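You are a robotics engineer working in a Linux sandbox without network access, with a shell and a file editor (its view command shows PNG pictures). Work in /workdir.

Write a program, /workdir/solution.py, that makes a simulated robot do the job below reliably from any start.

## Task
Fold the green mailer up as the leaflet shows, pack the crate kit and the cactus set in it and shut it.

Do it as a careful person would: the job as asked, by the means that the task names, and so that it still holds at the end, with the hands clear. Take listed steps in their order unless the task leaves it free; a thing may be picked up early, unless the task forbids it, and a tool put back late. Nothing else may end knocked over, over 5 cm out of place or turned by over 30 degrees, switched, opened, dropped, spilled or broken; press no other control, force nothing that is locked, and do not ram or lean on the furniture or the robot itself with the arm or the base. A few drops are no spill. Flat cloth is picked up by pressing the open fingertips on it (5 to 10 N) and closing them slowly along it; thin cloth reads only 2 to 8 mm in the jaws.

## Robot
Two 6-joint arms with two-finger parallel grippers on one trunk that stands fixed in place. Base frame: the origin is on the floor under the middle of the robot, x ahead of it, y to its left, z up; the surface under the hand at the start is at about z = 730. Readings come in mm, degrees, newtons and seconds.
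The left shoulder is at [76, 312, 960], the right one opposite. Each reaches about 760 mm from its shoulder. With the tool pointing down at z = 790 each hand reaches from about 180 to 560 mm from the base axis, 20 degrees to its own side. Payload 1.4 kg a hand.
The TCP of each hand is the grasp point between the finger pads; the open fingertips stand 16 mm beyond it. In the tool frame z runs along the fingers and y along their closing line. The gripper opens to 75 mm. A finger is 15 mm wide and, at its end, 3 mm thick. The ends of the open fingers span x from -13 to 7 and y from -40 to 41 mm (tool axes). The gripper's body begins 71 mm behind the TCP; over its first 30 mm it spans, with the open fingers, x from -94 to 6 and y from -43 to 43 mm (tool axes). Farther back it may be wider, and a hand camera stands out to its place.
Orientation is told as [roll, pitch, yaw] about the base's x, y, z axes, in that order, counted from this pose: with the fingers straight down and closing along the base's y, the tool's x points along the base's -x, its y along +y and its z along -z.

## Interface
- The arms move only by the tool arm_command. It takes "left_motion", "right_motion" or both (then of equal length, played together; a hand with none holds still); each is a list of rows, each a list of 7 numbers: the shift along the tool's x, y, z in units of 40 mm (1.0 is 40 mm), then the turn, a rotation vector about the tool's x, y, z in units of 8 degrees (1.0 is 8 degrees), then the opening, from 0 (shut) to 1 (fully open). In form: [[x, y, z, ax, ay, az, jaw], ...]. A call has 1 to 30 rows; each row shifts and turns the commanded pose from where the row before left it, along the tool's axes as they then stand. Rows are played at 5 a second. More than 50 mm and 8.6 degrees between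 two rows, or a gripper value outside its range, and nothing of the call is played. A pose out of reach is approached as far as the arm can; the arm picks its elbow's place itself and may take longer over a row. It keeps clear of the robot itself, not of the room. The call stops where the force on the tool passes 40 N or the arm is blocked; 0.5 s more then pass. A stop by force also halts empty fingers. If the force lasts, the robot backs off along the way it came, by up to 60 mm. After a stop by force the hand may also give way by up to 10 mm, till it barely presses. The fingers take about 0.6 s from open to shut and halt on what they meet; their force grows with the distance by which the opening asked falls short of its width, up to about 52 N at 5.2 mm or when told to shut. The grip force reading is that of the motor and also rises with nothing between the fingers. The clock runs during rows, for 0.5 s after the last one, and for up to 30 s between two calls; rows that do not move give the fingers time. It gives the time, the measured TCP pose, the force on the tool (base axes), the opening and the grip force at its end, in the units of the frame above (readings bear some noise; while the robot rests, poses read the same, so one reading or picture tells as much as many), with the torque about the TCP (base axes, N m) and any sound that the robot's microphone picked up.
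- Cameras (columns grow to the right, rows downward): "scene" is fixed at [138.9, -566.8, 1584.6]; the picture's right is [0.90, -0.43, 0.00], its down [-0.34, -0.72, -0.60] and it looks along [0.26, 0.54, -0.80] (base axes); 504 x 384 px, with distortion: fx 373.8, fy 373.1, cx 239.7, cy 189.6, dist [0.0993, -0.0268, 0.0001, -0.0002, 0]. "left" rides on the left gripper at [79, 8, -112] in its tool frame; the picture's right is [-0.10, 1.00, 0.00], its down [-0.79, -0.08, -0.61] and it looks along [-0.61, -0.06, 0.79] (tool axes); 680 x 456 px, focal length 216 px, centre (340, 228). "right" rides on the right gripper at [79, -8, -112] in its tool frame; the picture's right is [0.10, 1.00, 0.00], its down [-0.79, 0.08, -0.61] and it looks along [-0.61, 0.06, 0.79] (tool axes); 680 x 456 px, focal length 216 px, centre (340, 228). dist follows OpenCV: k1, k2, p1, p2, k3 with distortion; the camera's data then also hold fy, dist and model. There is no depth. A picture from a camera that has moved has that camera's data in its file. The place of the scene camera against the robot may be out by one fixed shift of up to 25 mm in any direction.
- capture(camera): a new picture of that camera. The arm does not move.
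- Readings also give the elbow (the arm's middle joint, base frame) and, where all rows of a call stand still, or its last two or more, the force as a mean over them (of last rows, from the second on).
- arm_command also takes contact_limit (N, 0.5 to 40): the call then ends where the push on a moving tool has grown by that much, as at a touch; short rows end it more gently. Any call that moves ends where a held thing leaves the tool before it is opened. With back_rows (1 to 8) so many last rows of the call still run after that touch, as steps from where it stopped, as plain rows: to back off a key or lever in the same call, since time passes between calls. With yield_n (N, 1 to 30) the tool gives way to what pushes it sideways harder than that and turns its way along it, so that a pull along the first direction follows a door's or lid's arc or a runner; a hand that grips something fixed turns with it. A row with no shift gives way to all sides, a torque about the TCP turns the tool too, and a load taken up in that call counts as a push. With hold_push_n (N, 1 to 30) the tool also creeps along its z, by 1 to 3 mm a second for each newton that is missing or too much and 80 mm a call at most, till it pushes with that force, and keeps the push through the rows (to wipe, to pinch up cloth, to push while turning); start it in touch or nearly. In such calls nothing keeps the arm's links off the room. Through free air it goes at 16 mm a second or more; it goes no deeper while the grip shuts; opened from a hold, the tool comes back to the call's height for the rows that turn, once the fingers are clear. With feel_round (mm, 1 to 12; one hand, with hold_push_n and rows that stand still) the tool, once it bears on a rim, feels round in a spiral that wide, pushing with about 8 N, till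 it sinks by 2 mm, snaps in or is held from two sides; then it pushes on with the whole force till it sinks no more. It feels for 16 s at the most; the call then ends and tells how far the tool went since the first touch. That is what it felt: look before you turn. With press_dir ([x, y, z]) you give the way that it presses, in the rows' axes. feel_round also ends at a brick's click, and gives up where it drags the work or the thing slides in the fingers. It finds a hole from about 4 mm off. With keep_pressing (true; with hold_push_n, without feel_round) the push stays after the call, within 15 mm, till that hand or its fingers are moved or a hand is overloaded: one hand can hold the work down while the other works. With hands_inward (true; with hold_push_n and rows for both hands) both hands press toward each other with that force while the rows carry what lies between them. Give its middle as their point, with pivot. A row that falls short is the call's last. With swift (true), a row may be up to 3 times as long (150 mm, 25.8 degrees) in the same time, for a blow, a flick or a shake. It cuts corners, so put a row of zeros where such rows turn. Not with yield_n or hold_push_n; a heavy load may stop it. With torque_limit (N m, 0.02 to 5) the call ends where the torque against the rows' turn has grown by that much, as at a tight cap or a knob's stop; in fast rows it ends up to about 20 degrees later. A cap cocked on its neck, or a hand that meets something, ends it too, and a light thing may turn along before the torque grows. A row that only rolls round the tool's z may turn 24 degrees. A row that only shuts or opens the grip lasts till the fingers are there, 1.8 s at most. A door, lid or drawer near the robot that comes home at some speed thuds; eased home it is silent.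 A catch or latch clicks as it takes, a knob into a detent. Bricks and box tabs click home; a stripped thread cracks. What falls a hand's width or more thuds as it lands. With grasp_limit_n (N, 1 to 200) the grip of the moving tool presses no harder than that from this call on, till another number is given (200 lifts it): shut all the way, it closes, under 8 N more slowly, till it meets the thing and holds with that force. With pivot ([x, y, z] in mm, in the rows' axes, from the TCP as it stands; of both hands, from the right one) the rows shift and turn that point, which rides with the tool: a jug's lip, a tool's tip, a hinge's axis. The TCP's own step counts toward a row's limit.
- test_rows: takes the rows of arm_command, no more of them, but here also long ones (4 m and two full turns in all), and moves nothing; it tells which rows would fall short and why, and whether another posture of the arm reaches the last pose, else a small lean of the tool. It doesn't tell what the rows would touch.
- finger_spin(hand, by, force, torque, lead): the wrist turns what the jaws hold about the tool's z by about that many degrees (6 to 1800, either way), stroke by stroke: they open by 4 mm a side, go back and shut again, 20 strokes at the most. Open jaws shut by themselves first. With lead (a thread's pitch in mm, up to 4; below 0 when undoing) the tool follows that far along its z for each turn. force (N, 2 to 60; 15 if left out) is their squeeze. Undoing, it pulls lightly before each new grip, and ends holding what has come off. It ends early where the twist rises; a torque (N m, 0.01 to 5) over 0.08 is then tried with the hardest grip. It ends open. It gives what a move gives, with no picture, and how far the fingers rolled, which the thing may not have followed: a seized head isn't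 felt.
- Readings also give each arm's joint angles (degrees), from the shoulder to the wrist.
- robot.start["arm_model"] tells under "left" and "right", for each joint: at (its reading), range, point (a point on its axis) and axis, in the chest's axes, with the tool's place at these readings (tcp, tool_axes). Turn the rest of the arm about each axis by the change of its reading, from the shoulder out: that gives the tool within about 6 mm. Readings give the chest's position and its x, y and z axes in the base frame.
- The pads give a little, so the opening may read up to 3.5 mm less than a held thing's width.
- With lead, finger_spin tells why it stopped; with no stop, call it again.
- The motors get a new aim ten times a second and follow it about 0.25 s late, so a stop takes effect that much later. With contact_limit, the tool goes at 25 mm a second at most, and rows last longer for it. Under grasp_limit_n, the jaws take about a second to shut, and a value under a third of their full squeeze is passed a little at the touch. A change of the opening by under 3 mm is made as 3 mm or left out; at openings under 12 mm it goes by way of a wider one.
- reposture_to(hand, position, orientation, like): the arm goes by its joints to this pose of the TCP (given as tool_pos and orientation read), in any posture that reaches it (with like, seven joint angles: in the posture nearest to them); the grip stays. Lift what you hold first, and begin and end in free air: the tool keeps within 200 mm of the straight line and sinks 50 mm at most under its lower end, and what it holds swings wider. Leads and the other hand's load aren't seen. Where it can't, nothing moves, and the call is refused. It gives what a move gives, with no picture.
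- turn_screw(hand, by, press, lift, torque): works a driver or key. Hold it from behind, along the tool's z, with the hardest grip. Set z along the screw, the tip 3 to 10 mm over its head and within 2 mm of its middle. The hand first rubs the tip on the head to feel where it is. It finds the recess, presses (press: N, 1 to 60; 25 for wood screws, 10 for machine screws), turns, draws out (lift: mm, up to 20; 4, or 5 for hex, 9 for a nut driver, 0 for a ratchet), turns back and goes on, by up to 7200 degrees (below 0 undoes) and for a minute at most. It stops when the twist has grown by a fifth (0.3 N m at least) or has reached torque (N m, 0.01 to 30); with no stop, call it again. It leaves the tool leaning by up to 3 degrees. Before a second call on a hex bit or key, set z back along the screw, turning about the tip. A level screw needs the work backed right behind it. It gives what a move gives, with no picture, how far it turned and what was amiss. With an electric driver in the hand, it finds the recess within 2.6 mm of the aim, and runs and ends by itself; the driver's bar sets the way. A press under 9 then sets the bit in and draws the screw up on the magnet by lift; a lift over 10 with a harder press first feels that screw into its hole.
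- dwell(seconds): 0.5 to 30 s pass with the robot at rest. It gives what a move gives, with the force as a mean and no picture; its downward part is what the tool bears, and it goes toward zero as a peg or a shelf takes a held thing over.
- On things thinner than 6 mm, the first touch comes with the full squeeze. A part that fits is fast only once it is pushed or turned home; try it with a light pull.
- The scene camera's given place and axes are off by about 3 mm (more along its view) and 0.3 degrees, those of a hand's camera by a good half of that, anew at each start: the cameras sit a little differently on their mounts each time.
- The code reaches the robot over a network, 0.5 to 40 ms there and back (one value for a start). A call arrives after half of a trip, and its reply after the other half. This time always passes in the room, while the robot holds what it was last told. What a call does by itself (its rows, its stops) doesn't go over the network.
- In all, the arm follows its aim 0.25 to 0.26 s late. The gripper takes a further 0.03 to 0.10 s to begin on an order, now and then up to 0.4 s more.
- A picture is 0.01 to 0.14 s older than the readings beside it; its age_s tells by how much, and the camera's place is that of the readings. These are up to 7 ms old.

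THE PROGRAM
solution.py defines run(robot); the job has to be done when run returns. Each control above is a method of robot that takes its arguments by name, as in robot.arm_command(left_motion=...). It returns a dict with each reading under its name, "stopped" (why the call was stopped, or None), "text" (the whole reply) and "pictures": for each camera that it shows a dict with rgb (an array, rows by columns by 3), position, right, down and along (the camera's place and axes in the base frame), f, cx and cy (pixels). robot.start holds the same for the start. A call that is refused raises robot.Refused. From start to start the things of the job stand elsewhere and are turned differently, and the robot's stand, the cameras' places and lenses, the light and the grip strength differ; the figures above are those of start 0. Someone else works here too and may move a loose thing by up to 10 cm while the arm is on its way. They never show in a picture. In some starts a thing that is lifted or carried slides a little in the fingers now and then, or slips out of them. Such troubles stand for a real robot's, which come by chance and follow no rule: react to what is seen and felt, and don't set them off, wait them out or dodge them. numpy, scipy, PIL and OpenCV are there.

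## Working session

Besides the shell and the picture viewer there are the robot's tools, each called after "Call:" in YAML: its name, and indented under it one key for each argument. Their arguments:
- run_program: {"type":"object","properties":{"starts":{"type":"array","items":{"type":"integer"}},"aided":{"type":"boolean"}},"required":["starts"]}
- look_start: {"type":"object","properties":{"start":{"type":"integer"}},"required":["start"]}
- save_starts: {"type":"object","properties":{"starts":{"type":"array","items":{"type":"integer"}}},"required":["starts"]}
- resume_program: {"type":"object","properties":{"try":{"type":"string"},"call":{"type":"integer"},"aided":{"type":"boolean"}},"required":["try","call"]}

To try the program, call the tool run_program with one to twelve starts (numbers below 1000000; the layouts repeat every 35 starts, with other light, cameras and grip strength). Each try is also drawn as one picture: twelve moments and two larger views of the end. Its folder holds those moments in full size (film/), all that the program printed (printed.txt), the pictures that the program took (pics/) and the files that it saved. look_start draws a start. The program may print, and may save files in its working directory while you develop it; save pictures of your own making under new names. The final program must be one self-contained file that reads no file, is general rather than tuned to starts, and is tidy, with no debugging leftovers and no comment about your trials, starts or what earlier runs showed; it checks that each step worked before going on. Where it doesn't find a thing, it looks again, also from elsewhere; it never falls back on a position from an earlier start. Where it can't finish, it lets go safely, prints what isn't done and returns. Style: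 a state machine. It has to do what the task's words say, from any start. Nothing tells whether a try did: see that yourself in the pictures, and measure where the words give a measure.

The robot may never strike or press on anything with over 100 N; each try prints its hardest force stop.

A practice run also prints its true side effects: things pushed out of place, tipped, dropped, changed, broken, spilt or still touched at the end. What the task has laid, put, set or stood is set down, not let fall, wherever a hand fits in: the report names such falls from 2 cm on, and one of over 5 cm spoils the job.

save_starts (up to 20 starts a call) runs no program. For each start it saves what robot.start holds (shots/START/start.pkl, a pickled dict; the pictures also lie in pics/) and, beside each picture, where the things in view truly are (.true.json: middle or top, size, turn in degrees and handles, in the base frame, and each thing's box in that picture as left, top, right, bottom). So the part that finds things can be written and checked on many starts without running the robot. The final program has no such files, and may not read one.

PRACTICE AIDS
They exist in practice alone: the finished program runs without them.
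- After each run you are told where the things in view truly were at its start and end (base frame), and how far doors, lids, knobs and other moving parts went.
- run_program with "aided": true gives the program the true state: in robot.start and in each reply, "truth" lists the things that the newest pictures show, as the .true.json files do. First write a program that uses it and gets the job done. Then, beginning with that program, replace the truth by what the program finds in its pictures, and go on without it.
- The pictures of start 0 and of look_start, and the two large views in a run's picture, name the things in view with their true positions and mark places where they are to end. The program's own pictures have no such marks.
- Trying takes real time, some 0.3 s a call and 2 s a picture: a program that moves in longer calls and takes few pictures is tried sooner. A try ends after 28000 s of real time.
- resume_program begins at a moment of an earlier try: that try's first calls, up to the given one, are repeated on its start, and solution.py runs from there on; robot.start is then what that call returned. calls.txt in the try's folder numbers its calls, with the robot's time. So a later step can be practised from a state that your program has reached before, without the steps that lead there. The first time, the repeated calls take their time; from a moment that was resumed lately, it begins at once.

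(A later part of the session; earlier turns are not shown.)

```bash
cd /workdir; cat > src/a_core.py <<'E'
"""Folds a roll-end mailer, packs two small boxes in it and shuts it."""
import cv2
import numpy as np
from scipy.optimize import least_squares

# ---------------------------------------------------------------- geometry
TABLE_Z = 730.0
TIP = 16.0  # the fingertips stand this far beyond the TCP
DOWN = np.diag([-1.0, 1.0, -1.0])
EX, EY, EZ = np.eye(3)
HANDS = ("left", "right")


class Trouble(Exception):
    """A step that did not work."""


def vec(*a):
    return np.array(a, float)


def unit(v):
    v = np.asarray(v, float)
    return v / np.linalg.norm(v)


def rotv(v):
    """Rotation matrix of a rotation vector in radians."""
    return cv2.Rodrigues(np.asarray(v, float))[0]


def logm(R):
    return cv2.Rodrigues(np.ascontiguousarray(R))[0].ravel()


def turn(axis, deg):
    return rotv(np.asarray(axis, float) * np.radians(deg))


def from_rpy(r, p, y):
    return turn(EZ, y) @ turn(EY, p) @ turn(EX, r) @ DOWN


def wrap(deg):
    return (deg + 180.0) % 360.0 - 180.0


def tool_frame(along, back):
    """Tool axes: fingers along `along`, the camera's side toward `back`."""
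    z = unit(along)
    x = unit(np.asarray(back, float) - z * (z @ back))
    return np.column_stack([x, np.cross(z, x), z])


# ---------------------------------------------------------------- one arm
JOINTS = [0, 1, 3, 4, 5, 6]
GAIN = vec(80, 80, 80, 10, 10, 10)  # N m per radian
LAG = vec(0.2, 0.6, 0.35, 0.25, 0.35, 0.3)  # degrees that friction holds a joint back
# calibration: joint offsets, camera shift and turn, sag under weight, backlash
CAL_MEAN = np.r_[np.zeros(12), 0, 0.03, 0.08, 0.35, 0.1, 0, -0.12, np.zeros(5)]
CAL_SPREAD = np.r_[[2.0] * 6, [1.5] * 3, [0.2] * 3, 0.01, 0.03, 0.06, 0.2, 0.2, 0.01, [0.08] * 6]


class Arm:
    """Kinematics of one arm, with the difference between read and true pose."""

    def __init__(self, start, side):
        model = start["arm_model"][side]
        chest = np.array(start["chest position"], float)
        self.side = side
        self.sign = 1 if side == "left" else -1
        self.q0 = np.array(model["at"])[JOINTS]
        self.limits = np.array(model["range"])[JOINTS]
        self.points = np.array(model["point"])[JOINTS] + chest
        self.axes = np.array([unit(a) for a in np.array(model["axis"])[JOINTS]])
        self.tcp0 = np.array(model["tcp"]) + chest
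        u, _, vt = np.linalg.svd(np.array(model["tool_axes"]).T)
        self.rot0 = u @ vt
        self.cal = CAL_MEAN.copy()
        self.way = np.zeros(6)  # the way that each joint last went
        self.lag = np.array([-LAG, LAG])
        self.jaw = 1.0
        self.q = self.q0.copy()
        self.read(start)
        self.sync()

    def chain(self, q):
        R, t = np.eye(3), np.zeros(3)
        points, axes = np.zeros((6, 3)), np.zeros((6, 3))
        for i in range(6):
            points[i], axes[i] = R @ self.points[i] + t, R @ self.axes[i]
            step = rotv(self.axes[i] * np.radians(q[i] - self.q0[i]))
            t = t + R @ (self.points[i] - step @ self.points[i])
            R = R @ step
        return R @ self.tcp0 + t, R @ self.rot0, points, axes

    def fk(self, q):
        return self.chain(q)[:2]

    def ik(self, p, R, q=None):
        """Joint angles for a TCP pose, or None."""
        if q is None:
            d = p - self.points[0]
            q = vec(-self.sign * np.degrees(np.arctan2(d[1], d[0])), 45, 70, 50, 90, 0)
            Rq = self.fk(q)[1]
            q[5] = self.sign * np.degrees(np.arctan2(R[:, 0] @ Rq[:, 1], R[:, 0] @ Rq[:, 0])) * (Rq[:, 2] @ self.chain(q)[3][5]) * self.sign
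        q = np.array(q, float)
        for _ in range(40):
            pc, Rc, points, axes = self.chain(q)
            err = np.r_[p - pc, 200 * logm(R @ Rc.T)]
            if np.abs(err).max() < 0.02:
                return q
            jac = np.vstack([np.cross(axes, pc - points).T, 200 * axes.T])
            dq = np.degrees(np.linalg.solve(jac.T @ jac + 25 * np.eye(6), jac.T @ err))
            q = q + dq * min(1.0, 25 / np.abs(dq).max())
        return None

    def margin(self, q):
        """Degrees from the nearest joint limit."""
        if q is None:
            return -99.0
        return min((q - self.limits[:, 0]).min(), (self.limits[:, 1] - q).min())

    def weight_torque(self, q):
        p, R, pts, axes = self.chain(q)
        middles = [(pts[1] + pts[2]) / 2, (pts[2] + pts[3]) / 2, pts[4], p - R @ vec(40, 0, 110)]
        torque = np.zeros(6)
        for middle, kg, n in zip(middles, (1.3, 1.0, 0.8, 0.7), (2, 3, 4, 6)):
            d = middle - pts[:n]
            torque[:n] += 0.0098 * kg * (d[:, 0] * axes[:n, 1] - d[:, 1] * axes[:n, 0])
        return torque

    def slack(self, q, way, cal=None, torque=None):
        """True minus read joint angles."""
        cal = self.cal if cal is None else cal
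        torque = self.weight_torque(q) if torque is None else torque
        return cal[:6] + cal[12:18] * torque + cal[18:24] * way

    def read(self, reply):
        s = self.side
        self.read_pose = np.array(reply[s + "_tool_pos"], float), from_rpy(*reply[s + "_orientation"])
        rough = np.array(reply[s + "_joint angles"], float)[JOINTS]
        fine = self.ik(*self.read_pose, rough)
        self.q = rough if fine is None else (rough + fine) / 2
        self.gap = reply[s + "_finger_gap"]
        self.force = np.array(reply[s + "_wrist_force"], float)

    def sync(self):
        """Takes the commanded pose to be where the arm is."""
        self.cmd = self.read_pose
        self.q_cmd = self.q.copy()
        self.q_aim = self.q.copy()
        self.push = np.zeros(3)

    def pose(self):
        """True place of the fingertips and the tool's axes."""
        return self.pose_at(self.q)

    def pose_at(self, q):
        p, R = self.fk(q + self.slack(q, self.way))
        return p + TIP * R[:, 2], R

    def aim(self):
        return self.pose_at(self.q_aim)

    def solve(self, tip, R, q=None):
        """Joint readings at which the fingertips truly have this pose, or None."""
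        q = self.ik(tip - TIP * R[:, 2], R, q)
        if q is None:
            return None
        return q - self.slack(q - self.slack(q, self.way), self.way)

    def reach(self, tip, R):
        return self.margin(self.solve(tip, R))

    def row(self, q, push, jaw, assist=1.0):
        """The next row: aims at joint angles q, ahead of friction, pushing with `push` newtons."""
        self.way = np.clip(self.way + (q - self.q_aim) / 0.1, -1, 1)
        self.q_aim, self.push, self.jaw = q, push, jaw
        lag = self.lag.mean(0) + assist * self.way * (self.lag[1] - self.lag[0]) / 2
        return self.row_to(q + lag + self.wind_up(q, push))

    def wind_up(self, q, push):
        if not push.any():
            return np.zeros(6)
        p, R, points, axes = self.chain(q)
        return np.degrees(np.cross(axes, p + TIP * R[:, 2] - points) @ push / 1000 / GAIN)

    def row_to(self, q_cmd):
        q_cmd = np.clip(q_cmd, self.limits[:, 0] + 0.5, self.limits[:, 1] - 0.5)
        p0, R0 = self.cmd
        p, R = self.fk(q_cmd)
        shift, spin = R0.T @ (p - p0), np.degrees(logm(R0.T @ R))
        share = min(1.0, 49 / max(np.linalg.norm(shift), 1e-9), 8.5 / max(np.linalg.norm(spin), 1e-9))
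        shift, spin = shift * share, spin * share
        self.cmd = p0 + R0 @ shift, R0 @ rotv(np.radians(spin))
        self.q_cmd = q_cmd
        return [float(x) for x in (*(shift / 40), *(spin / 8), self.jaw)]

    def learn_lag(self):
        """At rest in free air: notes how far each joint stays behind its command."""
        seen = self.q_cmd - self.q
        for j in range(6):
            if abs(self.way[j]) > 0.99 and abs(self.q_aim[j] - self.q[j]) < 0.8:
                k = int(self.way[j] > 0)
                self.lag[k, j] += 0.3 * (seen[j] - self.lag[k, j])

    def mend_row(self):
        """A row that takes out what is left between aim and reading."""
        err = self.q_aim - self.q
        q_cmd = self.q_cmd.copy()
        for j in np.flatnonzero(np.abs(err) > vec(0.06, 0.06, 0.07, 0.12, 0.15, 0.3)):
            way = np.sign(err[j])
            mid, half = self.lag[:, j].mean(), (self.lag[1, j] - self.lag[0, j]) / 2
            if way * (self.q_cmd[j] - self.q[j] - mid) > 0.5 * half:
                q_cmd[j] += err[j]
            else:
                q_cmd[j] = self.q_aim[j] + mid + 0.9 * way * half
            self.way[j] = way
        return self.row_to(q_cmd)


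class Way:
    """A waypoint: fingertips' place, tool axes, and how to get there."""

    def __init__(self, tip=None, R=None, jaw=None, push=None, speed=30.0, rows=1, joints=False):
        self.tip, self.R, self.jaw, self.push = tip, R, jaw, push
        self.speed, self.rows, self.joints = speed, rows, joints


# ---------------------------------------------------------------- both arms
class Rig:
    """Plays waypoints on both arms."""

    def __init__(self, robot):
        self.robot = robot
        self.reply = robot.start
        self.arm = {side: Arm(robot.start, side) for side in HANDS}
        self.sounds = []

    def plan(self, arm, ways):
        """Joint angles, push and opening for each row of a list of waypoints."""
        steps = []
        q, push, jaw = arm.q_aim, arm.push, arm.jaw
        tip, R = arm.aim()
        for way in ways:
            tip1 = tip if way.tip is None else np.asarray(way.tip, float)
            R1 = R if way.R is None else way.R
            push1 = push if way.push is None else np.asarray(way.push, float)
            jaw1 = jaw if way.jaw is None else way.jaw
            spin = logm(R.T @ R1)
            n = max(way.rows, np.linalg.norm(tip1 - tip) / way.speed,
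                    np.degrees(np.linalg.norm(spin)) / min(7.0, way.speed * 0.6))
            q_from, q_to = q, arm.solve(tip1, R1) if way.joints else None
            if way.joints:
                if arm.margin(q_to) < 1:
                    raise Trouble("the %s hand cannot reach %s" % (arm.side, np.round(tip1)))
                poses = [arm.fk(q + (q_to - q) * k / 8) for k in range(9)]
                n = max([n] + [8 * max(np.linalg.norm(b[0] - a[0]) / way.speed,
                                       np.degrees(np.linalg.norm(logm(a[1].T @ b[1]))) / 7)
                               for a, b in zip(poses, poses[1:])])
            n = int(np.ceil(n - 1e-6))
            for k in range(1, n + 1):
                s = k / n
                if way.joints:
                    q = q_from + (q_to - q_from) * s
                elif way.tip is not None or way.R is not None:
                    q = arm.solve(tip + (tip1 - tip) * s, R @ rotv(spin * s), q)
                    if arm.margin(q) < 0.5:
                        raise Trouble("the %s hand cannot reach %s" % (arm.side, np.round(tip1)))
                steps.append((q, push + (push1 - push) * s, jaw + (jaw1 - jaw) * s))
            tip, R, push, jaw = tip1, R1, push1, jaw1
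        return steps

    def send(self, rows, **options):
        reply = self.robot.arm_command(**{side + "_motion": r for side, r in rows.items()}, **options)
        self.reply = reply
        for arm in self.arm.values():
            arm.read(reply)
        self.sounds += [line for line in reply["text"].split("\n") if "sound" in line or "click" in line]
        short = [key + ": " + str(reply[key]) for key in reply if "reach" in key]
        if reply["stopped"] or short:
            for side in rows:
                self.arm[side].sync()
            raise Trouble("a move was cut short: %s" % (reply["stopped"] or short[0]))

    def move(self, left=(), right=(), free=False, **options):
        """Plays the waypoints; `free` says that the hands end in free air."""
        plans = {side: self.plan(self.arm[side], ways) for side, ways in zip(HANDS, (left, right)) if ways}
        total = max(len(p) for p in plans.values())
        for first in range(0, total, 30):
            count = min(30, total - first)
            rows = {}
            for side, steps in plans.items():
                arm = self.arm[side]
                if first < len(steps):
                    part = [arm.row(*step) for step in steps[first:first + count]]
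                    rows[side] = part + [[0.0] * 6 + [arm.jaw]] * (count - len(part))
            self.send(rows, **options)
        if free:
            for side in plans:
                self.arm[side].learn_lag()

    def go(self, side, *ways, **options):
        self.move(**{side: ways}, **options)

    def settle(self, *sides, within=0.8, tries=3):
        """In free air: corrects until the fingertips are where they were aimed."""
        for _ in range(tries):
            off = [s for s in sides if np.linalg.norm(self.arm[s].pose()[0] - self.arm[s].aim()[0]) > within]
            if not off:
                return
            self.send({s: [self.arm[s].mend_row()] for s in off})

    def look(self, name):
        return View(name, self.robot.capture(camera=name)["pictures"][name], self.arm.get(name))
E
cat > src/b_view.py <<'E'


# ---------------------------------------------------------------- pictures
class View:
    """A picture with its camera; a hand's camera is placed by the arm's calibration."""

    def __init__(self, name, picture, arm=None):
        self.name = name
        self.rgb = np.asarray(picture["rgb"])
        self.f = vec(picture["f"], picture.get("fy", picture["f"]))
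        self.centre = vec(picture["cx"], picture["cy"])
        self.dist = np.asarray(picture.get("dist", np.zeros(5)), float)
        u, _, vt = np.linalg.svd(np.column_stack([picture[k] for k in ("right", "down", "along")]))
        self.R, self.p = u @ vt, np.array(picture["position"], float)
        self.arm = arm
        if arm is not None:
            tcp, tool = arm.read_pose
            self.mount = tool.T @ self.R, tool.T @ (self.p - tcp)
            self.q, self.way, self.gap = arm.q.copy(), arm.way.copy(), arm.gap
            self.torque = arm.weight_torque(self.q)
            self.R, self.p = self.placed(arm.cal)
        f = self.rgb.astype(np.float32)
        self.green = cv2.GaussianBlur((f[..., 1] - f[..., 0]) / (f.sum(-1) + 20), (0, 0), 0.7)
        self.mix = f[..., 1] - 0.85 * f[..., 0]

    def placed(self, cal):
        tcp, tool = self.arm.fk(self.q + self.arm.slack(self.q, self.way, cal, self.torque))
        return tool @ rotv(np.radians(cal[9:12])) @ self.mount[0], tcp + tool @ (self.mount[1] + cal[6:9])

    def project(self, points, R=None, p=None):
        c = (points - (self.p if p is None else p)) @ (self.R if R is None else R)
        xy = c[..., :2] / np.maximum(c[..., 2:], 1.0)
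        if self.dist.any():
            r2 = np.minimum((xy * xy).sum(-1, keepdims=True), 2.0)
            xy = xy * (1 + self.dist[0] * r2 + self.dist[1] * r2 * r2)
        return xy * self.f + self.centre


def sample(image, uv):
    uv = uv.astype(np.float32)
    return cv2.remap(image, uv[..., 0], uv[..., 1], cv2.INTER_LINEAR, borderValue=0)


def find_edges(view, uv, normal, reach):
    """Distance along each normal to where green card gives way to the table, and whether it does."""
    s = np.arange(-reach - 3, reach + 3.01, 0.5)
    line = uv[:, None] + s[None, :, None] * normal[:, None]
    g = sample(view.green, line)
    score = np.where((g[:, :-12] > 0.07) & (g[:, 12:] < -0.03), g[:, 4:-8] - g[:, 8:-4], 0)
    k = score.argmax(1)
    window = sample(view.mix, line)[np.arange(len(k))[:, None], k[:, None] + np.arange(13)]
    share = (window - window[:, -1:]) / (window[:, :1] - window[:, -1:] + 1e-6)
    return s[k] + 0.5 * (np.clip(share, 0, 1).sum(1) - 0.5), score.max(1) > 0.03


FLAT_EDGES = [
    [(12, -106.1), (80, -106.1)],
    [(82, -104), (99.5, -102.8), (125, -88.1), (125, -56)],
    [(128, -50), (141.3, -50)],
    [(143, -45.9), (204.6, -42.7), (204.6, -12)],
    [(204.6, 12), (204.6, 42.7), (143, 45.9)],
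    [(141.3, 50), (128, 50)],
    [(125, 56), (125, 88.1), (99.5, 103.2), (88, 104)],
    [(90, 115), (99.9, 122.6), (109.5, 132.9), (121.3, 149.3), (121.3, 176.8), (74, 193.5)],
    [(67.6, 203), (67.6, 232)],
    [(47, 252.5), (0, 252.5)],
]


def flat_outline():
    points, normals = [], []
    for line in FLAT_EDGES:
        for a, b in zip(np.array(line[:-1], float), np.array(line[1:], float)):
            n = max(1, int(np.linalg.norm(b - a) / 4))
            d = unit(b - a)
            for t in (np.arange(n) + 0.5) / n:
                for s in (1, -1):
                    points.append([*((a + (b - a) * t) * (s, 1)), 3.0])
                    normals.append([s * d[1], -d[0], 0.0])
    return np.array(points), np.array(normals)


FLAT_POINTS, FLAT_NORMALS = flat_outline()


def box_frame(place):
    return turn(EZ, place[2]), vec(place[0], place[1], TABLE_Z)


def match_flat(view, place, reach, R=None, p=None):
    """Outline points of the flat blank with the picture's edges that they fall on."""
    Rb, pb = box_frame(place)
    points, normals = FLAT_POINTS @ Rb.T + pb, FLAT_NORMALS @ Rb.T
    uv = view.project(points, R, p)
    along = view.project(points + np.cross(EZ, normals), R, p) - uv
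    n = np.column_stack([along[:, 1], -along[:, 0]])
    n /= np.linalg.norm(n, axis=1)[:, None] + 1e-9
    n *= np.sign(((view.project(points + normals, R, p) - uv) * n).sum(1))[:, None]
    off, ok = find_edges(view, uv, n, reach)
    ok &= (points - view.p) @ view.R[:, 2] > 20
    return FLAT_POINTS[ok], (uv + off[:, None] * n)[ok], n[ok]


def lock_on(view, place, reaches=(30, 30, 20, 12, 6, 3)):
    """Lets the camera's pose go until the outline fits; gives the matches."""
    Rb, pb = box_frame(place)
    R, p = view.R, view.p
    for reach in reaches:
        points, target, n = match_flat(view, place, reach, R, p)
        if len(points) < 30:
            return None
        world = points @ Rb.T + pb

        def misfit(x):
            return np.r_[((view.project(world, rotv(x[3:] / 200) @ R, p + x[:3]) - target) * n).sum(1), 0.02 * x]

        fit = least_squares(misfit, np.zeros(6), loss="cauchy", f_scale=max(0.5, reach / 5), max_nfev=12)
        R, p = rotv(fit.x[3:] / 200) @ R, p + fit.x[:3]
    good = np.abs(fit.fun[:-6]) < 1.0
    return (points[good], target[good], n[good]) if good.sum() >= 40 else None


def calibrate(arms, shots, places):
    """Fits both arms' calibration and the blank's places to (view, matches, place number) shots."""
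    count = len(places)

    def misfit(x):
        out = [(x[:48] - np.tile(CAL_MEAN, 2)) / np.tile(CAL_SPREAD, 2)]
        for i, (view, (points, target, n), k) in enumerate(shots):
            Rb, pb = box_frame(x[48 + 3 * k:51 + 3 * k])
            R, p = view.placed(x[:24] if view.name == "left" else x[24:48])
            err = ((view.project(points @ Rb.T + pb, R, p) - target) * n).sum(1)
            out.append(err * 4 / np.sqrt(len(err)))
        return np.concatenate(out)

    x = np.r_[arms["left"].cal, arms["right"].cal, np.ravel(places)]
    fit = least_squares(misfit, x, x_scale=np.r_[np.tile(CAL_SPREAD, 2), np.ones(3 * count)], max_nfev=8)
    arms["left"].cal, arms["right"].cal = fit.x[:24], fit.x[24:48]
    return fit.x[48:].reshape(count, 3), np.sqrt((fit.fun[48:] ** 2).sum() / len(shots)) / 4
E
cat > src/dev.py <<'E'


# ======================= dev helpers
import pickle, time, os, json
np.set_printoptions(precision=1,suppress=True,linewidth=200)
LOGF=None
def log(*a):
    global LOGF
    if LOGF is None: LOGF=open('log.txt','a')
    print(*a,file=LOGF,flush=True)
SHORT={'front wall':'F','back wall':'B','lid':'lid','tuck flap':'tuck'}
for s_,c_ in(('left','L'),('right','R')):
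    SHORT.update({s_+' front ear':c_+'fe',s_+' back ear':c_+'be',s_+' outer wall':c_+'o',s_+' wall top':c_+'t',s_+' inner wall':c_+'i',s_+' lid wing':c_+'w'})
class Spy:
    """counts calls, keeps the truth"""
    def __init__(s,robot,n=0):
        s.robot=robot;s.n=n;s.start=robot.start;s.Refused=robot.Refused;s.truth={};s.fresh={};s.t=robot.start.get('t',0);s.take(robot.start);s.hook=None
    def take(s,r):
        s.t=r.get('t',s.t)
        if 'truth' in r:
            s.fresh={t['name']:t for t in r['truth']};s.truth.update(s.fresh)
    def __getattr__(s,k):
        f=getattr(s.robot,k)
        def g(**kw):
            r=f(**kw);s.n+=1;s.take(r)
            if k=='arm_command':
                ex=[l for l in r['text'].split('\n') if not l.startswith(('left_','right_','chest','t:')) and 'joints allow' not in l]
                if ex: log('   #',s.n,ex)
            return r
        return g
    def angles(s):
        o=' '.join(f"{v}={s.fresh['green mailer '+k]['now']:.0f}" for k,v in SHORT.items() if 'green mailer '+k in s.fresh and abs(s.fresh['green mailer '+k]['now'])>0.6)
        m=s.fresh.get('green mailer')
        return o+(f" | {m['centre']} {m['yaw']} tilt {m['tilt']}" if m else '')
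def save(name,obj,spy):
    rig=obj.rig if hasattr(obj,'rig') else obj[0]
    r=rig.robot;rig.robot=None
    pickle.dump((obj,spy.n),open(f'ck_{name}.pkl','wb'));rig.robot=r
    log('CHECKPOINT',name,'call',spy.n,'t',spy.t)
def load(path,robot):
    obj,n=pickle.load(open('/workdir/runs/'+path,'rb'))
    rig=obj.rig if hasattr(obj,'rig') else obj[0]
    rig.robot=Spy(robot,n)
    return obj,rig.robot
E
cat > src/e1.py <<'E'
def run(robot):
    spy=Spy(robot);rig=Rig(spy)
    m=spy.truth['green mailer'];place=vec(m['centre'][0],m['centre'][1],m['yaw'])
    c=vec(place[0],place[1],0)
    rig.move(**{h:[Way(vec(270,rig.arm[h].sign*380,900),DOWN,jaw=0,joints=True)] for h in HANDS},free=True)
    shots=[]
    V=[(0,110,110,0,-20,-60),(-20,40,60,15,-20,-20),(0,-30,70,-20,-25,20),(20,20,110,0,-5,60),(70,60,60,25,-25,50),(-50,130,50,-25,0,0),(40,120,130,20,-35,-40)]
    for h in HANDS:
        a=rig.arm[h]
        for dx,dy,z,roll,pitch,spin in V:
            p=c+vec(dx,a.sign*dy,730+z);d=p-a.points[0]
            for extra in range(0,50,5):
                R=turn(EZ,np.degrees(np.arctan2(d[1],d[0])))@turn(EY,pitch-extra)@turn(EX,roll*a.sign)@turn(EZ,spin*a.sign)@DOWN
                if a.reach(p,R)>8: break
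            rig.go(h,Way(p,R,joints=True),free=True)
            e0=a.pose()[0]-a.aim()[0];n0=spy.n
            rig.settle(h)
            log(h,e0,a.pose()[0]-a.aim()[0],spy.n-n0)
            v=rig.look(h);t0=time.time();mt=lock_on(v,place);log(mt and len(mt[0]),time.time()-t0)
            if mt: shots.append((v,mt,0))
        log(a.lag*10)
        rig.go(h,Way(vec(270,a.sign*380,900),DOWN,joints=True),free=True)
    t0=time.time()
    pl,rms=calibrate(rig.arm,shots,[place]);log(pl,rms,time.time()-t0,rig.arm['left'].cal,rig.arm['right'].cal)
    save('cal',(rig,pl[0]),spy)
    # pictures of the hand
    L=rig.arm['left'];pics=[]
    rig.go('right',Way(vec(380,-130,850),tool_frame(vec(0.3,1,-.6),vec(0,0,-1)*-1*-1+0),joints=True) if 0 else Way(vec(370,-110,830),from_rpy(0,-50,70),joints=True))
    for yaw,jaw in((0,1),(-90,1),(-90,0),(-140,0),(-45,0)):
        rig.go('left',Way(vec(400,60,790),from_rpy(0,0,yaw),jaw=jaw,joints=True,rows=4));rig.settle('left')
        v=rig.look('right');v.arm=None;pics.append((v,L.pose(),L.gap))
    pickle.dump([(dict(rgb=v.rgb,R=v.R,p=v.p,f=v.f,c=v.centre),a,b) for v,a,b in pics],open('hand.pkl','wb'))
E
cat > build.sh <<'E'
#!/bin/bash
cd /workdir/src; cat "$@" > ../solution.py; python3 -m py_compile ../solution.py
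E
chmod +x build.sh; ./build.sh a_core.py b_view.py dev.py e1.py
python3 - <<'E'
import pickle,numpy as np
from solution import *
st=pickle.load(open('shots/0/start.pkl','rb'))
for h in HANDS:
    a=Arm(st,h)
    for yaw in (-140,-90,0,60,90,140):
        print(h,yaw,a.solve(vec(400,0,760),from_rpy(0,0,yaw)))
a=Arm(st,'right');print(a.solve(vec(370,-110,830),from_rpy(0,-50,70)))
E
```

```text
left -140 [ 47.   49.9  79.5  49.7  90.  -93. ]
left -90 [ 45.3  58.1  63.8  57.2  90.  -44.7]
left 0 [38.  59.1 61.9 58.2 90.  38. ]
left 60 [35.9 49.5 80.4 49.3 90.  95.9]
left 90 [ 37.   45.2  88.5  45.5  90.  127. ]
left 140 [  41.6   42.2   94.1   42.9   90.  -178.4]
right -140 [  41.6   42.2   94.2   42.8   90.  -178.4]
right -90 [ 37.   45.2  88.5  45.5  90.  127. ]
right 0 [38.  59.1 61.9 58.1 90.  38. ]
right 60 [ 43.1  61.4  57.4  60.3  90.  -16.9]
right 90 [ 45.4  58.1  63.8  57.2  90.  -44.6]
right 140 [ 47.   49.9  79.6  49.7  90.  -93. ]
[ 17.5   9.4 139.1  -5.4  52.5 -40. ]
```

Call:
run_program:
  starts: [19]
  aided: true

```text
start 19: the program crashed; ended at 64 s after 60 calls; force stops 0; side effects: none; picture: runs/005_start19/film.png
truly, at the start (base frame, mm): green mailer middle [299.0, -12.0, 731.0], turned -99.0 degrees; crate kit middle [488.0, 153.0, 738.0], turned -3.0 degrees; green mailer inside top [303.0, -13.0, 733.0], turned -99.0 degrees; cactus set middle [467.0, -278.0, 738.0], turned 51.0 degrees; green mailer right back ear middle [358.0, -124.0, 731.0], turned to 0.0 degrees (shut 90.0, open 0.0); green mailer right inner wall middle [270.0, -186.0, 731.0], turned to -0.0 degrees (shut 90.0, open 0.0); green mailer right wall top middle [275.0, -155.0, 731.0], turned to -0.0 degrees (shut 90.0, open 0.0); green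 mailer right outer wall middle [281.0, -123.0, 731.0], turned to -0.0 degrees (shut 90.0, open 0.0); green mailer right lid wing middle [435.0, -129.0, 731.0], turned to 0.0 degrees (shut 90.0, open 0.0); green mailer right front ear middle [208.0, -100.0, 731.0], turned to -0.0 degrees (shut 90.0, open 0.0); green mailer back wall middle [376.0, -25.0, 731.0], turned to -0.0 degrees (shut 90.0, open 0.0); green mailer lid middle [451.0, -38.0, 731.0], turned to -0.0 degrees (shut 90.0, open 0.0); green mailer tuck flap middle [522.0, -49.0, 731.0], turned to -0.0 degrees (shut 90.0, open 0.0); green mailer front wall middle [223.0, 0.0, 731.0], turned to 0.0 degrees (shut 90.0, open 0.0); green mailer left back ear middle [391.0, 75.0, 731.0], turned to 0.0 degrees (shut 90.0, open 0.0); green mailer left lid wing middle [466.0, 54.0, 731.0], turned to 0.0 degrees (shut 90.0, open 0.0)
truly, at the end (base frame, mm): green mailer middle [299.0, -12.0, 731.0], turned -99.0 degrees; crate kit middle [488.0, 153.0, 738.0], turned -3.0 degrees; green mailer inside top [303.0, -13.0, 733.0], turned -99.0 degrees; cactus set middle [467.0, -278.0, 738.0], turned 51.0 degrees; green mailer right inner wall middle [270.0, -186.0, 731.0], turned to -0.0 degrees (shut 90.0, open 0.0); green mailer right wall top middle [275.0, -155.0, 731.0], turned to -0.0 degrees (shut 90.0, open 0.0); green mailer left inner wall middle [328.0, 162.0, 731.0], turned to -0.0 degrees (shut 90.0, open 0.0); green mailer right outer wall middle [281.0, -123.0, 731.0], turned to -0.0 degrees (shut 90.0, open 0.0); green mailer left wall top middle [323.0, 131.0, 731.0], turned to -0.0 degrees (shut 90.0, open 0.0); green mailer right back ear middle [358.0, -124.0, 731.0], turned to 0.0 degrees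 (shut 90.0, open 0.0); newel post middle [420.0, -642.0, 769.0], turned 180.0 degrees; green mailer left front ear middle [241.0, 100.0, 731.0], turned to -0.0 degrees (shut 90.0, open 0.0); stair tread middle [318.0, -670.0, 772.0], turned -180.0 degrees; green mailer right front ear middle [208.0, -100.0, 731.0], turned to -0.0 degrees (shut 90.0, open 0.0); green mailer left outer wall middle [318.0, 99.0, 731.0], turned to -0.0 degrees (shut 90.0, open 0.0); stair tread middle [221.0, -670.0, 772.0], turned -180.0 degrees
truly, parts that move: green mailer right back ear turns from 90 (shut) to 0 (open) degrees: 0 at the start, 0 to 0 on the way, 0 at the end; green mailer right inner wall turns from 90 (shut) to 0 (open) degrees: -0 at the start, -0 to -0 on the way, -0 at the end; green mailer right wall top turns from 90 (shut) to 0 (open) degrees: -0 at the start, -0 to -0 on the way, -0 at the end; green mailer right outer wall turns from 90 (shut) to 0 (open) degrees: -0 at the start, -0 to -0 on the way, -0 at the end; green mailer right lid wing turns from 90 (shut) to 0 (open) degrees: 0 at the start, 0 to 0 on the way, 0 at the end; green mailer right front ear turns from 90 (shut) to 0 (open) degrees: -0 at the start, -0 to -0 on the way, -0 at the end; green mailer back wall turns from 90 (shut) to 0 (open) degrees: -0 at the start, -0 to -0 on the way, -0 at the end; green mailer lid turns from 90 (shut) to 0 (open) degrees: -0 at the start, -0 to -0 on the way, -0 at the end
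Traceback (most recent call last):
  File "solution.py", line 524, in run
    save('cal',(rig,pl[0]),spy)
    ~~~~^^^^^^^^^^^^^^^^^^^^^^^
  File "solution.py", line 493, in save
    pickle.dump((obj,spy.n),open(f'ck_{name}.pkl','wb'));rig.robot=r
    ~~~~~~~~~~~^^^^^^^^^^^^^^^^^^^^^^^^^^^^^^^^^^^^^^^^^
_pickle.PicklingError: Can't pickle <class '<run_path>.Rig'>: import of module '<run_path>' failed
```

```bash
cd /workdir; cat runs/005_start19/log.txt; python3 - <<'E'
s=open('src/dev.py').read()
s=s.replace("def save(name,obj,spy):\n","""def reg():
    import sys,types
    m=types.ModuleType('sol');m.__dict__.update(globals());sys.modules['sol']=m
    for v in list(globals().values()):
        if isinstance(v,type) and v.__module__==__name__: v.__module__='sol'
def save(name,obj,spy):
    reg()
""").replace("def load(path,robot):\n","def load(path,robot):\n    reg()\n")
open('src/dev.py','w').write(s)
E
./build.sh a_core.py b_view.py dev.py e1.py
```

```text
left [-1.2  0.5 -0.5] [ 1.7 -0.6  0.9] 3
221 0.06017470359802246
left [-1.1  1.6 -1.4] [-0.  -0.6  0.1] 2
176 0.026389360427856445
left [ 0.7  1.1 -0.8] [-0.2  0.3 -0.3] 1
174 0.0668342113494873
left [ 0.3  0.5 -1.5] [0.7 0.1 0.1] 1
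192 0.02988409996032715
left [-1.3  1.1 -1.1] [-1.2 -0.6 -0.7] 3
170 0.027355670928955078
left [-1.2  0.8 -2.2] [-0.3 -0.  -0.1] 1
150 0.03555130958557129
left [ 0.2 -0.5 -0.1] [ 0.2 -0.5 -0.1] 0
243 0.030512094497680664
[[-2.  -6.5 -3.9 -2.2 -4.1 -3.8]
 [ 1.8  4.6  2.   2.5  3.4  2.5]]
right [-0.1 -0.1  1.2] [ 0.4  0.3 -0.3] 3
227 0.03946971893310547
right [-0.4 -0.  -1.4] [ 0.9 -1.8  0.6] 3
198 0.0679473876953125
right [ 0.1 -0.7 -0.6] [-0.2 -0.4  0.2] 2
162 0.02455425262451172
right [-0.3 -1.2 -1.9] [1.1 0.3 1.3] 3
208 0.02667999267578125
right [-0.2 -1.  -0.9] [-0.7 -0.4 -0.8] 3
151 0.024605989456176758
right [-2.  -1.4 -1.3] [ 0.4 -0.4  0.4] 1
203 0.024808406829833984
right [0.3 1.4 0.7] [ 0.4  0.3 -0. ] 3
239 0.029708385467529297
[[-2.5 -6.3 -3.6 -3.9 -4.9 -4.2]
 [ 1.8  4.3  4.1  2.2  3.6  3. ]]
[[ 298.   -17.6 -100.4]] 0.6118036520942098 0.6345107555389404 [ 0.8 -0.3 -0.3 -1.9 -0.2  0.8 -0.7 -0.1 -1.3 -0.2 -0.3 -0.  -0.   0.   0.1  0.4  0.3  0.  -0.1 -0.1  0.   0.1 -0.  -0.1] [-0.8 -0.5  0.2 -0.1  1.5 -0.6  0.7  1.6 -0.3  0.4 -0.1 -0.1  0.   0.   0.2  0.7  0.1  0.  -0.  -0.1  0.   0.  -0.  -0.1]
```

Call:
run_program:
  starts: [19]
  aided: true

```text
start 19: the program ran to its end; ended at 95 s after 91 calls; force stops 0; side effects: none; picture: runs/006_start19/film.png
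truly, at the start (base frame, mm): green mailer middle [299.0, -12.0, 731.0], turned -99.0 degrees; crate kit middle [488.0, 153.0, 738.0], turned -3.0 degrees; green mailer inside top [303.0, -13.0, 733.0], turned -99.0 degrees; cactus set middle [467.0, -278.0, 738.0], turned 51.0 degrees; green mailer right back ear middle [358.0, -124.0, 731.0], turned to 0.0 degrees (shut 90.0, open 0.0); green mailer right inner wall middle [270.0, -186.0, 731.0], turned to -0.0 degrees (shut 90.0, open 0.0); green mailer right wall top middle [275.0, -155.0, 731.0], turned to -0.0 degrees (shut 90.0, open 0.0); green mailer right outer wall middle [281.0, -123.0, 731.0], turned to -0.0 degrees (shut 90.0, open 0.0); green mailer right lid wing middle [435.0, -129.0, 731.0], turned to 0.0 degrees (shut 90.0, open 0.0); green mailer right front ear middle [208.0, -100.0, 731.0], turned to -0.0 degrees (shut 90.0, open 0.0); green mailer back wall middle [376.0, -25.0, 731.0], turned to -0.0 degrees (shut 90.0, open 0.0); green mailer lid middle [451.0, -38.0, 731.0], turned to -0.0 degrees (shut 90.0, open 0.0); green mailer tuck flap middle [522.0, -49.0, 731.0], turned to -0.0 degrees (shut 90.0, open 0.0); green mailer front wall middle [223.0, 0.0, 731.0], turned to 0.0 degrees (shut 90.0, open 0.0); green mailer left back ear middle [391.0, 75.0, 731.0], turned to 0.0 degrees (shut 90.0, open 0.0); green mailer left lid wing middle [466.0, 54.0, 731.0], turned to 0.0 degrees (shut 90.0, open 0.0)
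truly, at the end (base frame, mm): green mailer middle [299.0, -12.0, 731.0], turned -99.0 degrees; crate kit middle [488.0, 153.0, 738.0], turned -3.0 degrees; green mailer inside top [303.0, -13.0, 733.0], turned -99.0 degrees; cactus set middle [467.0, -278.0, 738.0], turned 51.0 degrees; green mailer left back ear middle [391.0, 75.0, 731.0], turned to 0.0 degrees (shut 90.0, open 0.0); green mailer left lid wing middle [466.0, 54.0, 731.0], turned to 0.0 degrees (shut 90.0, open 0.0); green mailer right back ear middle [358.0, -124.0, 731.0], turned to 0.0 degrees (shut 90.0, open 0.0); green mailer left outer wall middle [318.0, 99.0, 731.0], turned to -0.0 degrees (shut 90.0, open 0.0); green mailer back wall middle [376.0, -25.0, 731.0], turned to -0.0 degrees (shut 90.0, open 0.0); green mailer left wall top middle [323.0, 131.0, 731.0], turned to -0.0 degrees (shut 90.0, open 0.0); green mailer right lid wing middle [435.0, -129.0, 731.0], turned to 0.0 degrees (shut 90.0, open 0.0); green mailer left inner wall middle [328.0, 162.0, 731.0], turned to -0.0 degrees (shut 90.0, open 0.0); green mailer lid middle [451.0, -38.0, 731.0], turned to -0.0 degrees (shut 90.0, open 0.0); green mailer right outer wall middle [281.0, -123.0, 731.0], turned to -0.0 degrees (shut 90.0, open 0.0); green mailer right wall top middle [275.0, -155.0, 731.0], turned to -0.0 degrees (shut 90.0, open 0.0); green mailer right inner wall middle [270.0, -186.0, 731.0], turned to -0.0 degrees (shut 90.0, open 0.0)
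truly, parts that move: green mailer right back ear turns from 90 (shut) to 0 (open) degrees: 0 at the start, 0 to 0 on the way, 0 at the end; green mailer right inner wall turns from 90 (shut) to 0 (open) degrees: -0 at the start, -0 to -0 on the way, -0 at the end; green mailer right wall top turns from 90 (shut) to 0 (open) degrees: -0 at the start, -0 to -0 on the way, -0 at the end; green mailer right outer wall turns from 90 (shut) to 0 (open) degrees: -0 at the start, -0 to -0 on the way, -0 at the end; green mailer right lid wing turns from 90 (shut) to 0 (open) degrees: 0 at the start, 0 to 0 on the way, 0 at the end; green mailer right front ear turns from 90 (shut) to 0 (open) degrees: -0 at the start, -0 to -0 on the way, -0 at the end; green mailer back wall turns from 90 (shut) to 0 (open) degrees: -0 at the start, -0 to -0 on the way, -0 at the end; green mailer lid turns from 90 (shut) to 0 (open) degrees: -0 at the start, -0 to -0 on the way, -0 at the end
```

```bash
cd /workdir; grep CHECK runs/006_start19/log.txt; python3 - <<'E'
import pickle,numpy as np,cv2
H=pickle.load(open('runs/006_start19/hand.pkl','rb'))
ims=[]
for i,plane,off in((0,0,None),(2,1,-3),(4,0,0)):
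    c,(tip,R),gap=H[i]
    xs=np.arange(-110,110,.4);zs=np.arange(-170,15,.4);X,Z=np.meshgrid(xs,zs)
    camt=R.T@(c['p']-tip);print(camt)
    if off is None: off=np.sign(camt[1])*40
    L=np.stack([X,X*0+off,Z],-1) if plane==0 else np.stack([X*0+off,X,Z],-1)
    d=(L@R.T+tip-c['p'])@c['R'];uv=(d[...,:2]/d[...,2:]*c['f']+c['c']).astype(np.float32)
    o=cv2.remap(c['rgb'],uv[...,0],uv[...,1],cv2.INTER_CUBIC)[:,:,::-1]
    o=(255*(o/255.)**.55).astype(np.uint8).copy()
    for x in range(-100,101,20):
        for z in range(-160,1,20): cv2.circle(o,(int((x+110)/.4),int((z+170)/.4)),1 if x or z else 2,(0,0,255),-1)
    ims.append(o)
cv2.imwrite('tmp/a.png',np.hstack(ims))
E
```

```text
CHECKPOINT cal call 71 t 71.2
[  73.69145947 -319.30152999  -67.00439197]
[-318.62673991  -72.97672002  -64.17894258]
[-171.93756834 -277.38413336  -61.24197094]
```

View /workdir/tmp/a.png

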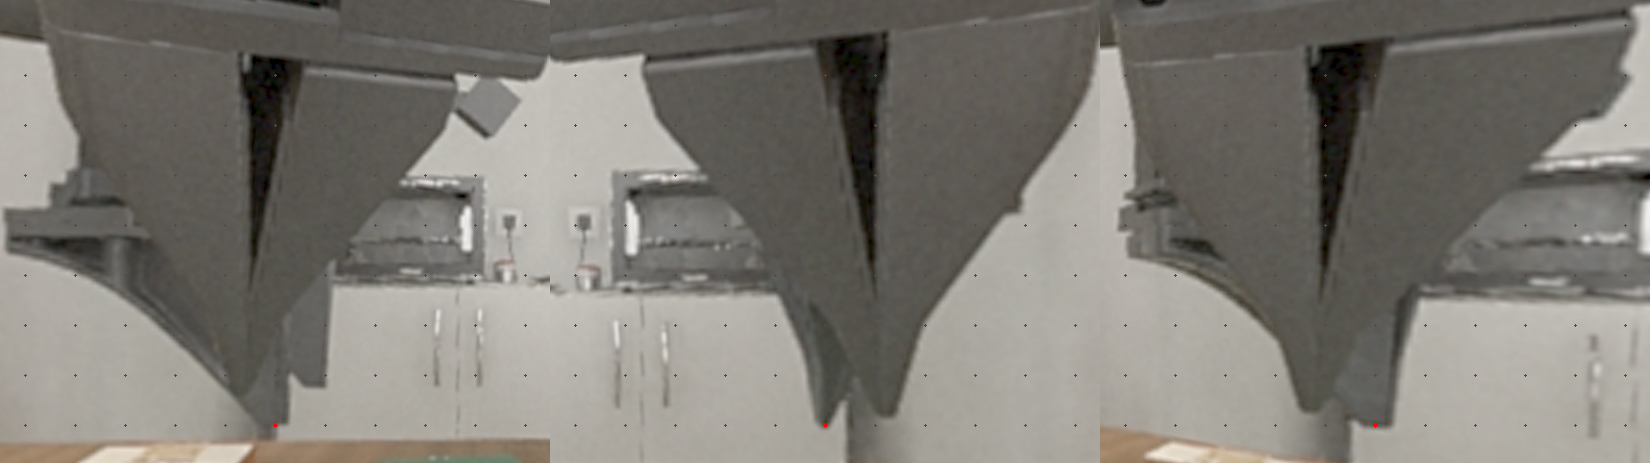

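```bash
cd /workdir; cat >> src/dev.py <<'E'
class Box0:
    def __init__(s,place): s.R,s.p=box_frame(place)
    def P(s,u,v,w): return s.p+s.R@vec(u,v,w)
    def D(s,u,v,w): return s.R@vec(u,v,w)
    def T(s,along,back): return tool_frame(s.D(*along),s.D(*back))
    def inv(s,p): return s.R.T@(p-s.p)
def sd(a): return np.sin(np.radians(a))
def cd(a): return np.cos(np.radians(a))
def rep(tag,rig,B,spy,*hs):
    log(spy.n,tag,*[f"{h[0]}:{B.inv(rig.arm[h].pose()[0])} aim{B.inv(rig.arm[h].aim()[0])} F{B.R.T@rig.arm[h].force} g{rig.arm[h].gap}" for h in hs],'::',spy.angles())
def finger(tip,R,toward,gap):
    """TCP-tip such that the pad's tip of the finger on the side `toward` is at tip"""
    y=R[:,1]*np.sign(R[:,1]@toward)
    return tip-y*gap/2
E
cat > src/e2.py <<'E'
def run(robot):
    (rig,place),spy=load('006_start19/ck_cal.pkl',robot);B=Box0(place)
    L,Rr=rig.arm['left'],rig.arm['right']
    RL=B.T((0.3,0,-1),(0,-1,0))
    a=40
    RR=B.T((-sd(a),0,-cd(a)),(0,-1,0))
    out=B.D(1,0,0);gap=30
    f=lambda u,v,w:finger(B.P(u,v,w),RR,out,gap)
    rig.move(left=[Way(B.P(-20,120,40),RL,joints=True)],right=[Way(f(135,163,30),RR,jaw=gap/75,joints=True)],free=True)
    rig.look('scene');rig.look('right');rig.look('left')
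    rig.move(left=[Way(B.P(-20,120,3),speed=10),Way(push=(0,0,-8),rows=2)],right=[Way(f(135,163,2),speed=10),Way(push=(0,0,-2),rows=2)])
    rep('down',rig,B,spy,'left','right')
    rig.go('right',Way(f(121,163,2),speed=4),Way(push=B.D(-4,0,-2),rows=2));rep('edge',rig,B,spy,'right');rig.look('right')
    for th in (5,10,20,30,45):
        rig.go('right',Way(f(72+49*cd(th),163,2+49*sd(th)),push=B.D(-4*cd(th),0,-4*sd(th)),speed=3));rep(f'lift {th}',rig,B,spy,'right')
    rig.look('right');rig.look('left')
    rig.go('right',Way(f(72+49*cd(45),163,2+20),push=(0,0,0),speed=5));rep('under',rig,B,spy,'right')
    for th in (60,90,110,130,150,170):
        rig.go('right',Way(f(72+32*cd(th)+2*sd(th),163,2+32*sd(th)-2*cd(th)),speed=5));rep(f'push {th}',rig,B,spy,'right');rig.look('right')
        if th<130:
            rig.go('right',Way(f(72+32*cd(th)+30,163,2+32*sd(th)),speed=8));rep(f'   rel',rig,B,spy)
    rig.go('right',Way(f(140,163,60),speed=8));rep(f'   rel',rig,B,spy)
    spy.dwell(seconds=10);rep('10s',rig,B,spy)
    rig.look('right');rig.look('left')
E
./build.sh a_core.py b_view.py dev.py e2.py
cat > show.py <<'E'
#!/usr/bin/env python3
"""show.py RUN [names|lastN] : montage of a run's pictures -> tmp/a.png"""
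import sys,glob,cv2,numpy as np,os
run=sorted(glob.glob('/workdir/runs/'+sys.argv[1]+'*'))[-1]
fs=sorted(glob.glob(run+'/pics/*.png'),key=lambda f:int(os.path.basename(f).split('_')[0]))
sel=sys.argv[2:];sc=1
if sel and sel[0].startswith('x'): sc=float(sel.pop(0)[1:])
if len(sel)==1 and sel[0].startswith('-'): fs=fs[int(sel[0]):]
elif len(sel)==1 and ':' in sel[0]:
    a,b=sel[0].split(':');fs=[f for f in fs if int(a)<=int(os.path.basename(f).split('_')[0])<=int(b)]
elif sel: fs=[f for s in sel for f in fs if os.path.basename(f).split('_')[0].lstrip('0')==s]
ims=[]
for f in fs:
    im=cv2.imread(f)
    if 'scene' in f: im=cv2.resize(im,(680,456))
    else: im=im[::-1,::-1].copy()
    im=(255*(im/255.)**.75).astype(np.uint8)
    im=cv2.resize(im,None,fx=sc,fy=sc,interpolation=cv2.INTER_AREA)
    cv2.putText(im,os.path.basename(f)[:-4],(5,18),0,0.6,(0,255,255),2);ims.append(im)
c=min(len(ims),max(1,int(1400/(680*sc))))
while len(ims)%c: ims.append(ims[0]*0)
cv2.imwrite('/workdir/tmp/a.png',np.vstack([np.hstack(ims[k:k+c]) for k in range(0,len(ims),c)]));print(run,len(fs))
E
chmod +x show.py
```

```text
(no output)
```

Call:
resume_program:
  try: "006_start19"
  call: 71
  aided: true

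```text
start 19: the program ran to its end; ended at 114 s after 34 calls; force stops 0; side effects: mailer lid is still touched; picture: runs/007_start19/film.png
truly, at the start (base frame, mm): green mailer middle [299.0, -12.0, 731.0], turned -99.0 degrees; crate kit middle [488.0, 153.0, 738.0], turned -3.0 degrees; green mailer inside top [303.0, -13.0, 733.0], turned -99.0 degrees; cactus set middle [467.0, -278.0, 738.0], turned 51.0 degrees; green mailer right back ear middle [358.0, -124.0, 731.0], turned to 0.0 degrees (shut 90.0, open 0.0); green mailer right inner wall middle [270.0, -186.0, 731.0], turned to -0.0 degrees (shut 90.0, open 0.0); green mailer right wall top middle [275.0, -155.0, 731.0], turned to -0.0 degrees (shut 90.0, open 0.0); green mailer right outer wall middle [281.0, -123.0, 731.0], turned to -0.0 degrees (shut 90.0, open 0.0); green mailer right lid wing middle [435.0, -129.0, 731.0], turned to 0.0 degrees (shut 90.0, open 0.0); green mailer right front ear middle [208.0, -100.0, 731.0], turned to -0.0 degrees (shut 90.0, open 0.0); green mailer back wall middle [376.0, -25.0, 731.0], turned to -0.0 degrees (shut 90.0, open 0.0); green mailer lid middle [451.0, -38.0, 731.0], turned to -0.0 degrees (shut 90.0, open 0.0); green mailer tuck flap middle [522.0, -49.0, 731.0], turned to -0.0 degrees (shut 90.0, open 0.0); green mailer front wall middle [223.0, 0.0, 731.0], turned to 0.0 degrees (shut 90.0, open 0.0); green mailer left back ear middle [391.0, 75.0, 731.0], turned to 0.0 degrees (shut 90.0, open 0.0); green mailer left lid wing middle [466.0, 54.0, 731.0], turned to 0.0 degrees (shut 90.0, open 0.0)
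truly, at the end (base frame, mm): green mailer middle [299.0, -12.0, 732.0], turned -99.0 degrees; crate kit middle [488.0, 153.0, 738.0], turned -3.0 degrees; cactus set middle [467.0, -278.0, 738.0], turned 51.0 degrees; green mailer lid middle [451.0, -37.0, 731.0], turned to 0.0 degrees (shut 90.0, open 0.0); green mailer back wall middle [376.0, -25.0, 731.0], turned to -0.0 degrees (shut 90.0, open 0.0); green mailer left lid wing middle [466.0, 54.0, 732.0], turned to 0.1 degrees (shut 90.0, open 0.0); green mailer left back ear middle [391.0, 75.0, 732.0], turned to 0.1 degrees (shut 90.0, open 0.0); green mailer right lid wing middle [435.0, -129.0, 732.0], turned to 0.1 degrees (shut 90.0, open 0.0); green mailer tuck flap middle [522.0, -49.0, 732.0], turned to 0.0 degrees (shut 90.0, open 0.0); green mailer right back ear middle [358.0, -124.0, 732.0], turned to 0.1 degrees (shut 90.0, open 0.0); green mailer left outer wall middle [318.0, 99.0, 731.0], turned to 0.0 degrees (shut 90.0, open 0.0); green mailer left wall top middle [323.0, 131.0, 731.0], turned to -0.0 degrees (shut 90.0, open 0.0); green mailer right wall top middle [276.0, -155.0, 732.0], turned to -0.0 degrees (shut 90.0, open 0.0); green mailer right outer wall middle [281.0, -123.0, 732.0], turned to -0.0 degrees (shut 90.0, open 0.0); green mailer right inner wall middle [271.0, -186.0, 732.0], turned to 0.0 degrees (shut 90.0, open 0.0); green mailer left inner wall middle [328.0, 162.0, 731.0], turned to 0.0 degrees (shut 90.0, open 0.0)
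truly, parts that move: green mailer right back ear turns from 90 (shut) to 0 (open) degrees: 0 at the start, 0 to 0.1 on the way, 0.1 at the end; green mailer right inner wall turns from 90 (shut) to 0 (open) degrees: -0 at the start, -0 to -0 on the way, 0 at the end; green mailer right wall top turns from 90 (shut) to 0 (open) degrees: -0 at the start, -0 to -0 on the way, -0 at the end; green mailer right outer wall turns from 90 (shut) to 0 (open) degrees: -0 at the start, -0 to -0 on the way, -0 at the end; green mailer right lid wing turns from 90 (shut) to 0 (open) degrees: 0 at the start, 0 to 0.1 on the way, 0.1 at the end; green mailer right front ear turns from 90 (shut) to 0 (open) degrees: -0 at the start, -0 to -0 on the way, -0 at the end; green mailer back wall turns from 90 (shut) to 0 (open) degrees: -0 at the start, -0 to -0 on the way, -0 at the end; green mailer lid turns from 90 (shut) to 0 (open) degrees: -0 at the start, -0 to -0 on the way, 0 at the end
```

```bash
cd /workdir; cut -c1-170 runs/007_start19/log.txt | head -14; ./show.py 007 x0.68 -13; ls runs/007_start19/pics | tr '\n' ' '
```

```text
76 down l:[-21.2 118.3   1.1] aim[-20.2 119.5   2.6] F[0.3 0.1 8.9] g0.0 r:[125.7 161.    6.6] aim[123.4 162.9  11.7] F[1.  0.8 3.5] g30.0 ::  | [299.0, -12.0, 732.0] -99
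77 edge r:[107.8 163.4   7.3] aim[109.3 163.   11.9] F[ 2.8 -0.7  1.1] g30.3 ::  | [299.0, -12.0, 732.0] -99.0 tilt 0
79 lift 5 r:[ 99.7 162.3  18.5] aim[109.3 162.9  15.7] F[ 0.3 -1.8  0. ] g30.0 ::  | [299.0, -12.0, 732.0] -99.0 tilt 0
80 lift 10 r:[ 98.6 163.3  22.8] aim[108.8 163.   20.2] F[-0.3  1.4 -1.8] g30.0 ::  | [299.0, -12.0, 732.0] -99.0 tilt 0
81 lift 20 r:[ 97.4 161.6  28.7] aim[106.6 163.   28.4] F[ 0.7  1.5 -1.4] g30.0 ::  | [299.0, -12.0, 732.0] -99.0 tilt 0
82 lift 30 r:[ 95.5 159.8  33.4] aim[102.9 163.   36.1] F[ 0.9  0.9 -1.9] g30.0 ::  | [299.0, -12.0, 732.0] -99.0 tilt 0
83 lift 45 r:[ 92.  158.6  39.7] aim[ 95.2 163.   46.3] F[-0.2  0.2 -0.3] g30.0 ::  | [299.0, -12.0, 732.0] -99.0 tilt 0
86 under r:[ 93.5 162.3  30.5] aim[ 95.2 163.   31.8] F[-0.1  1.   0.3] g30.0 ::  | [299.0, -12.0, 732.0] -99.0 tilt 0
87 push 60 r:[ 78.9 162.8  35.8] aim[ 78.3 163.   38.2] F[ 0.1 -0.5 -0.2] g30.0 ::  | [299.0, -12.0, 732.0] -99.0 tilt 0
89    rel ::  | [299.0, -12.0, 732.0] -99.0 tilt 0
90 push 90 r:[ 64.6 165.9  45. ] aim[ 64.6 164.7  44.1] F[ 0.8 -3.4  0.5] g30.0 ::  | [299.0, -12.0, 732.0] -99.0 tilt 0
92    rel ::  | [299.0, -12.0, 732.0] -99.0 tilt 0
93 push 110 r:[ 53.4 165.2  42.6] aim[ 53.5 164.7  42.9] F[ 1.7 -3.6  1.4] g30.0 ::  | [299.0, -12.0, 732.0] -99.0 tilt 0
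95    rel ::  | [299.0, -12.0, 732.0] -99.0 tilt 0
/workdir/runs/007_start19 13
087_scene.json 087_scene.png 088_right.json 088_right.png 089_left.json 089_left.png 092_right.json 092_right.png 099_right.json 099_right.png 100_left.json 100_left.png 104_right.json 104_right.png 107_right.json 107_right.png 111_right.json 111_right.png 114_right.json 114_right.png 116_right.json 116_right.png 119_right.json 119_right.png 123_right.json 123_right.png 124_left.json 124_left.png 
```

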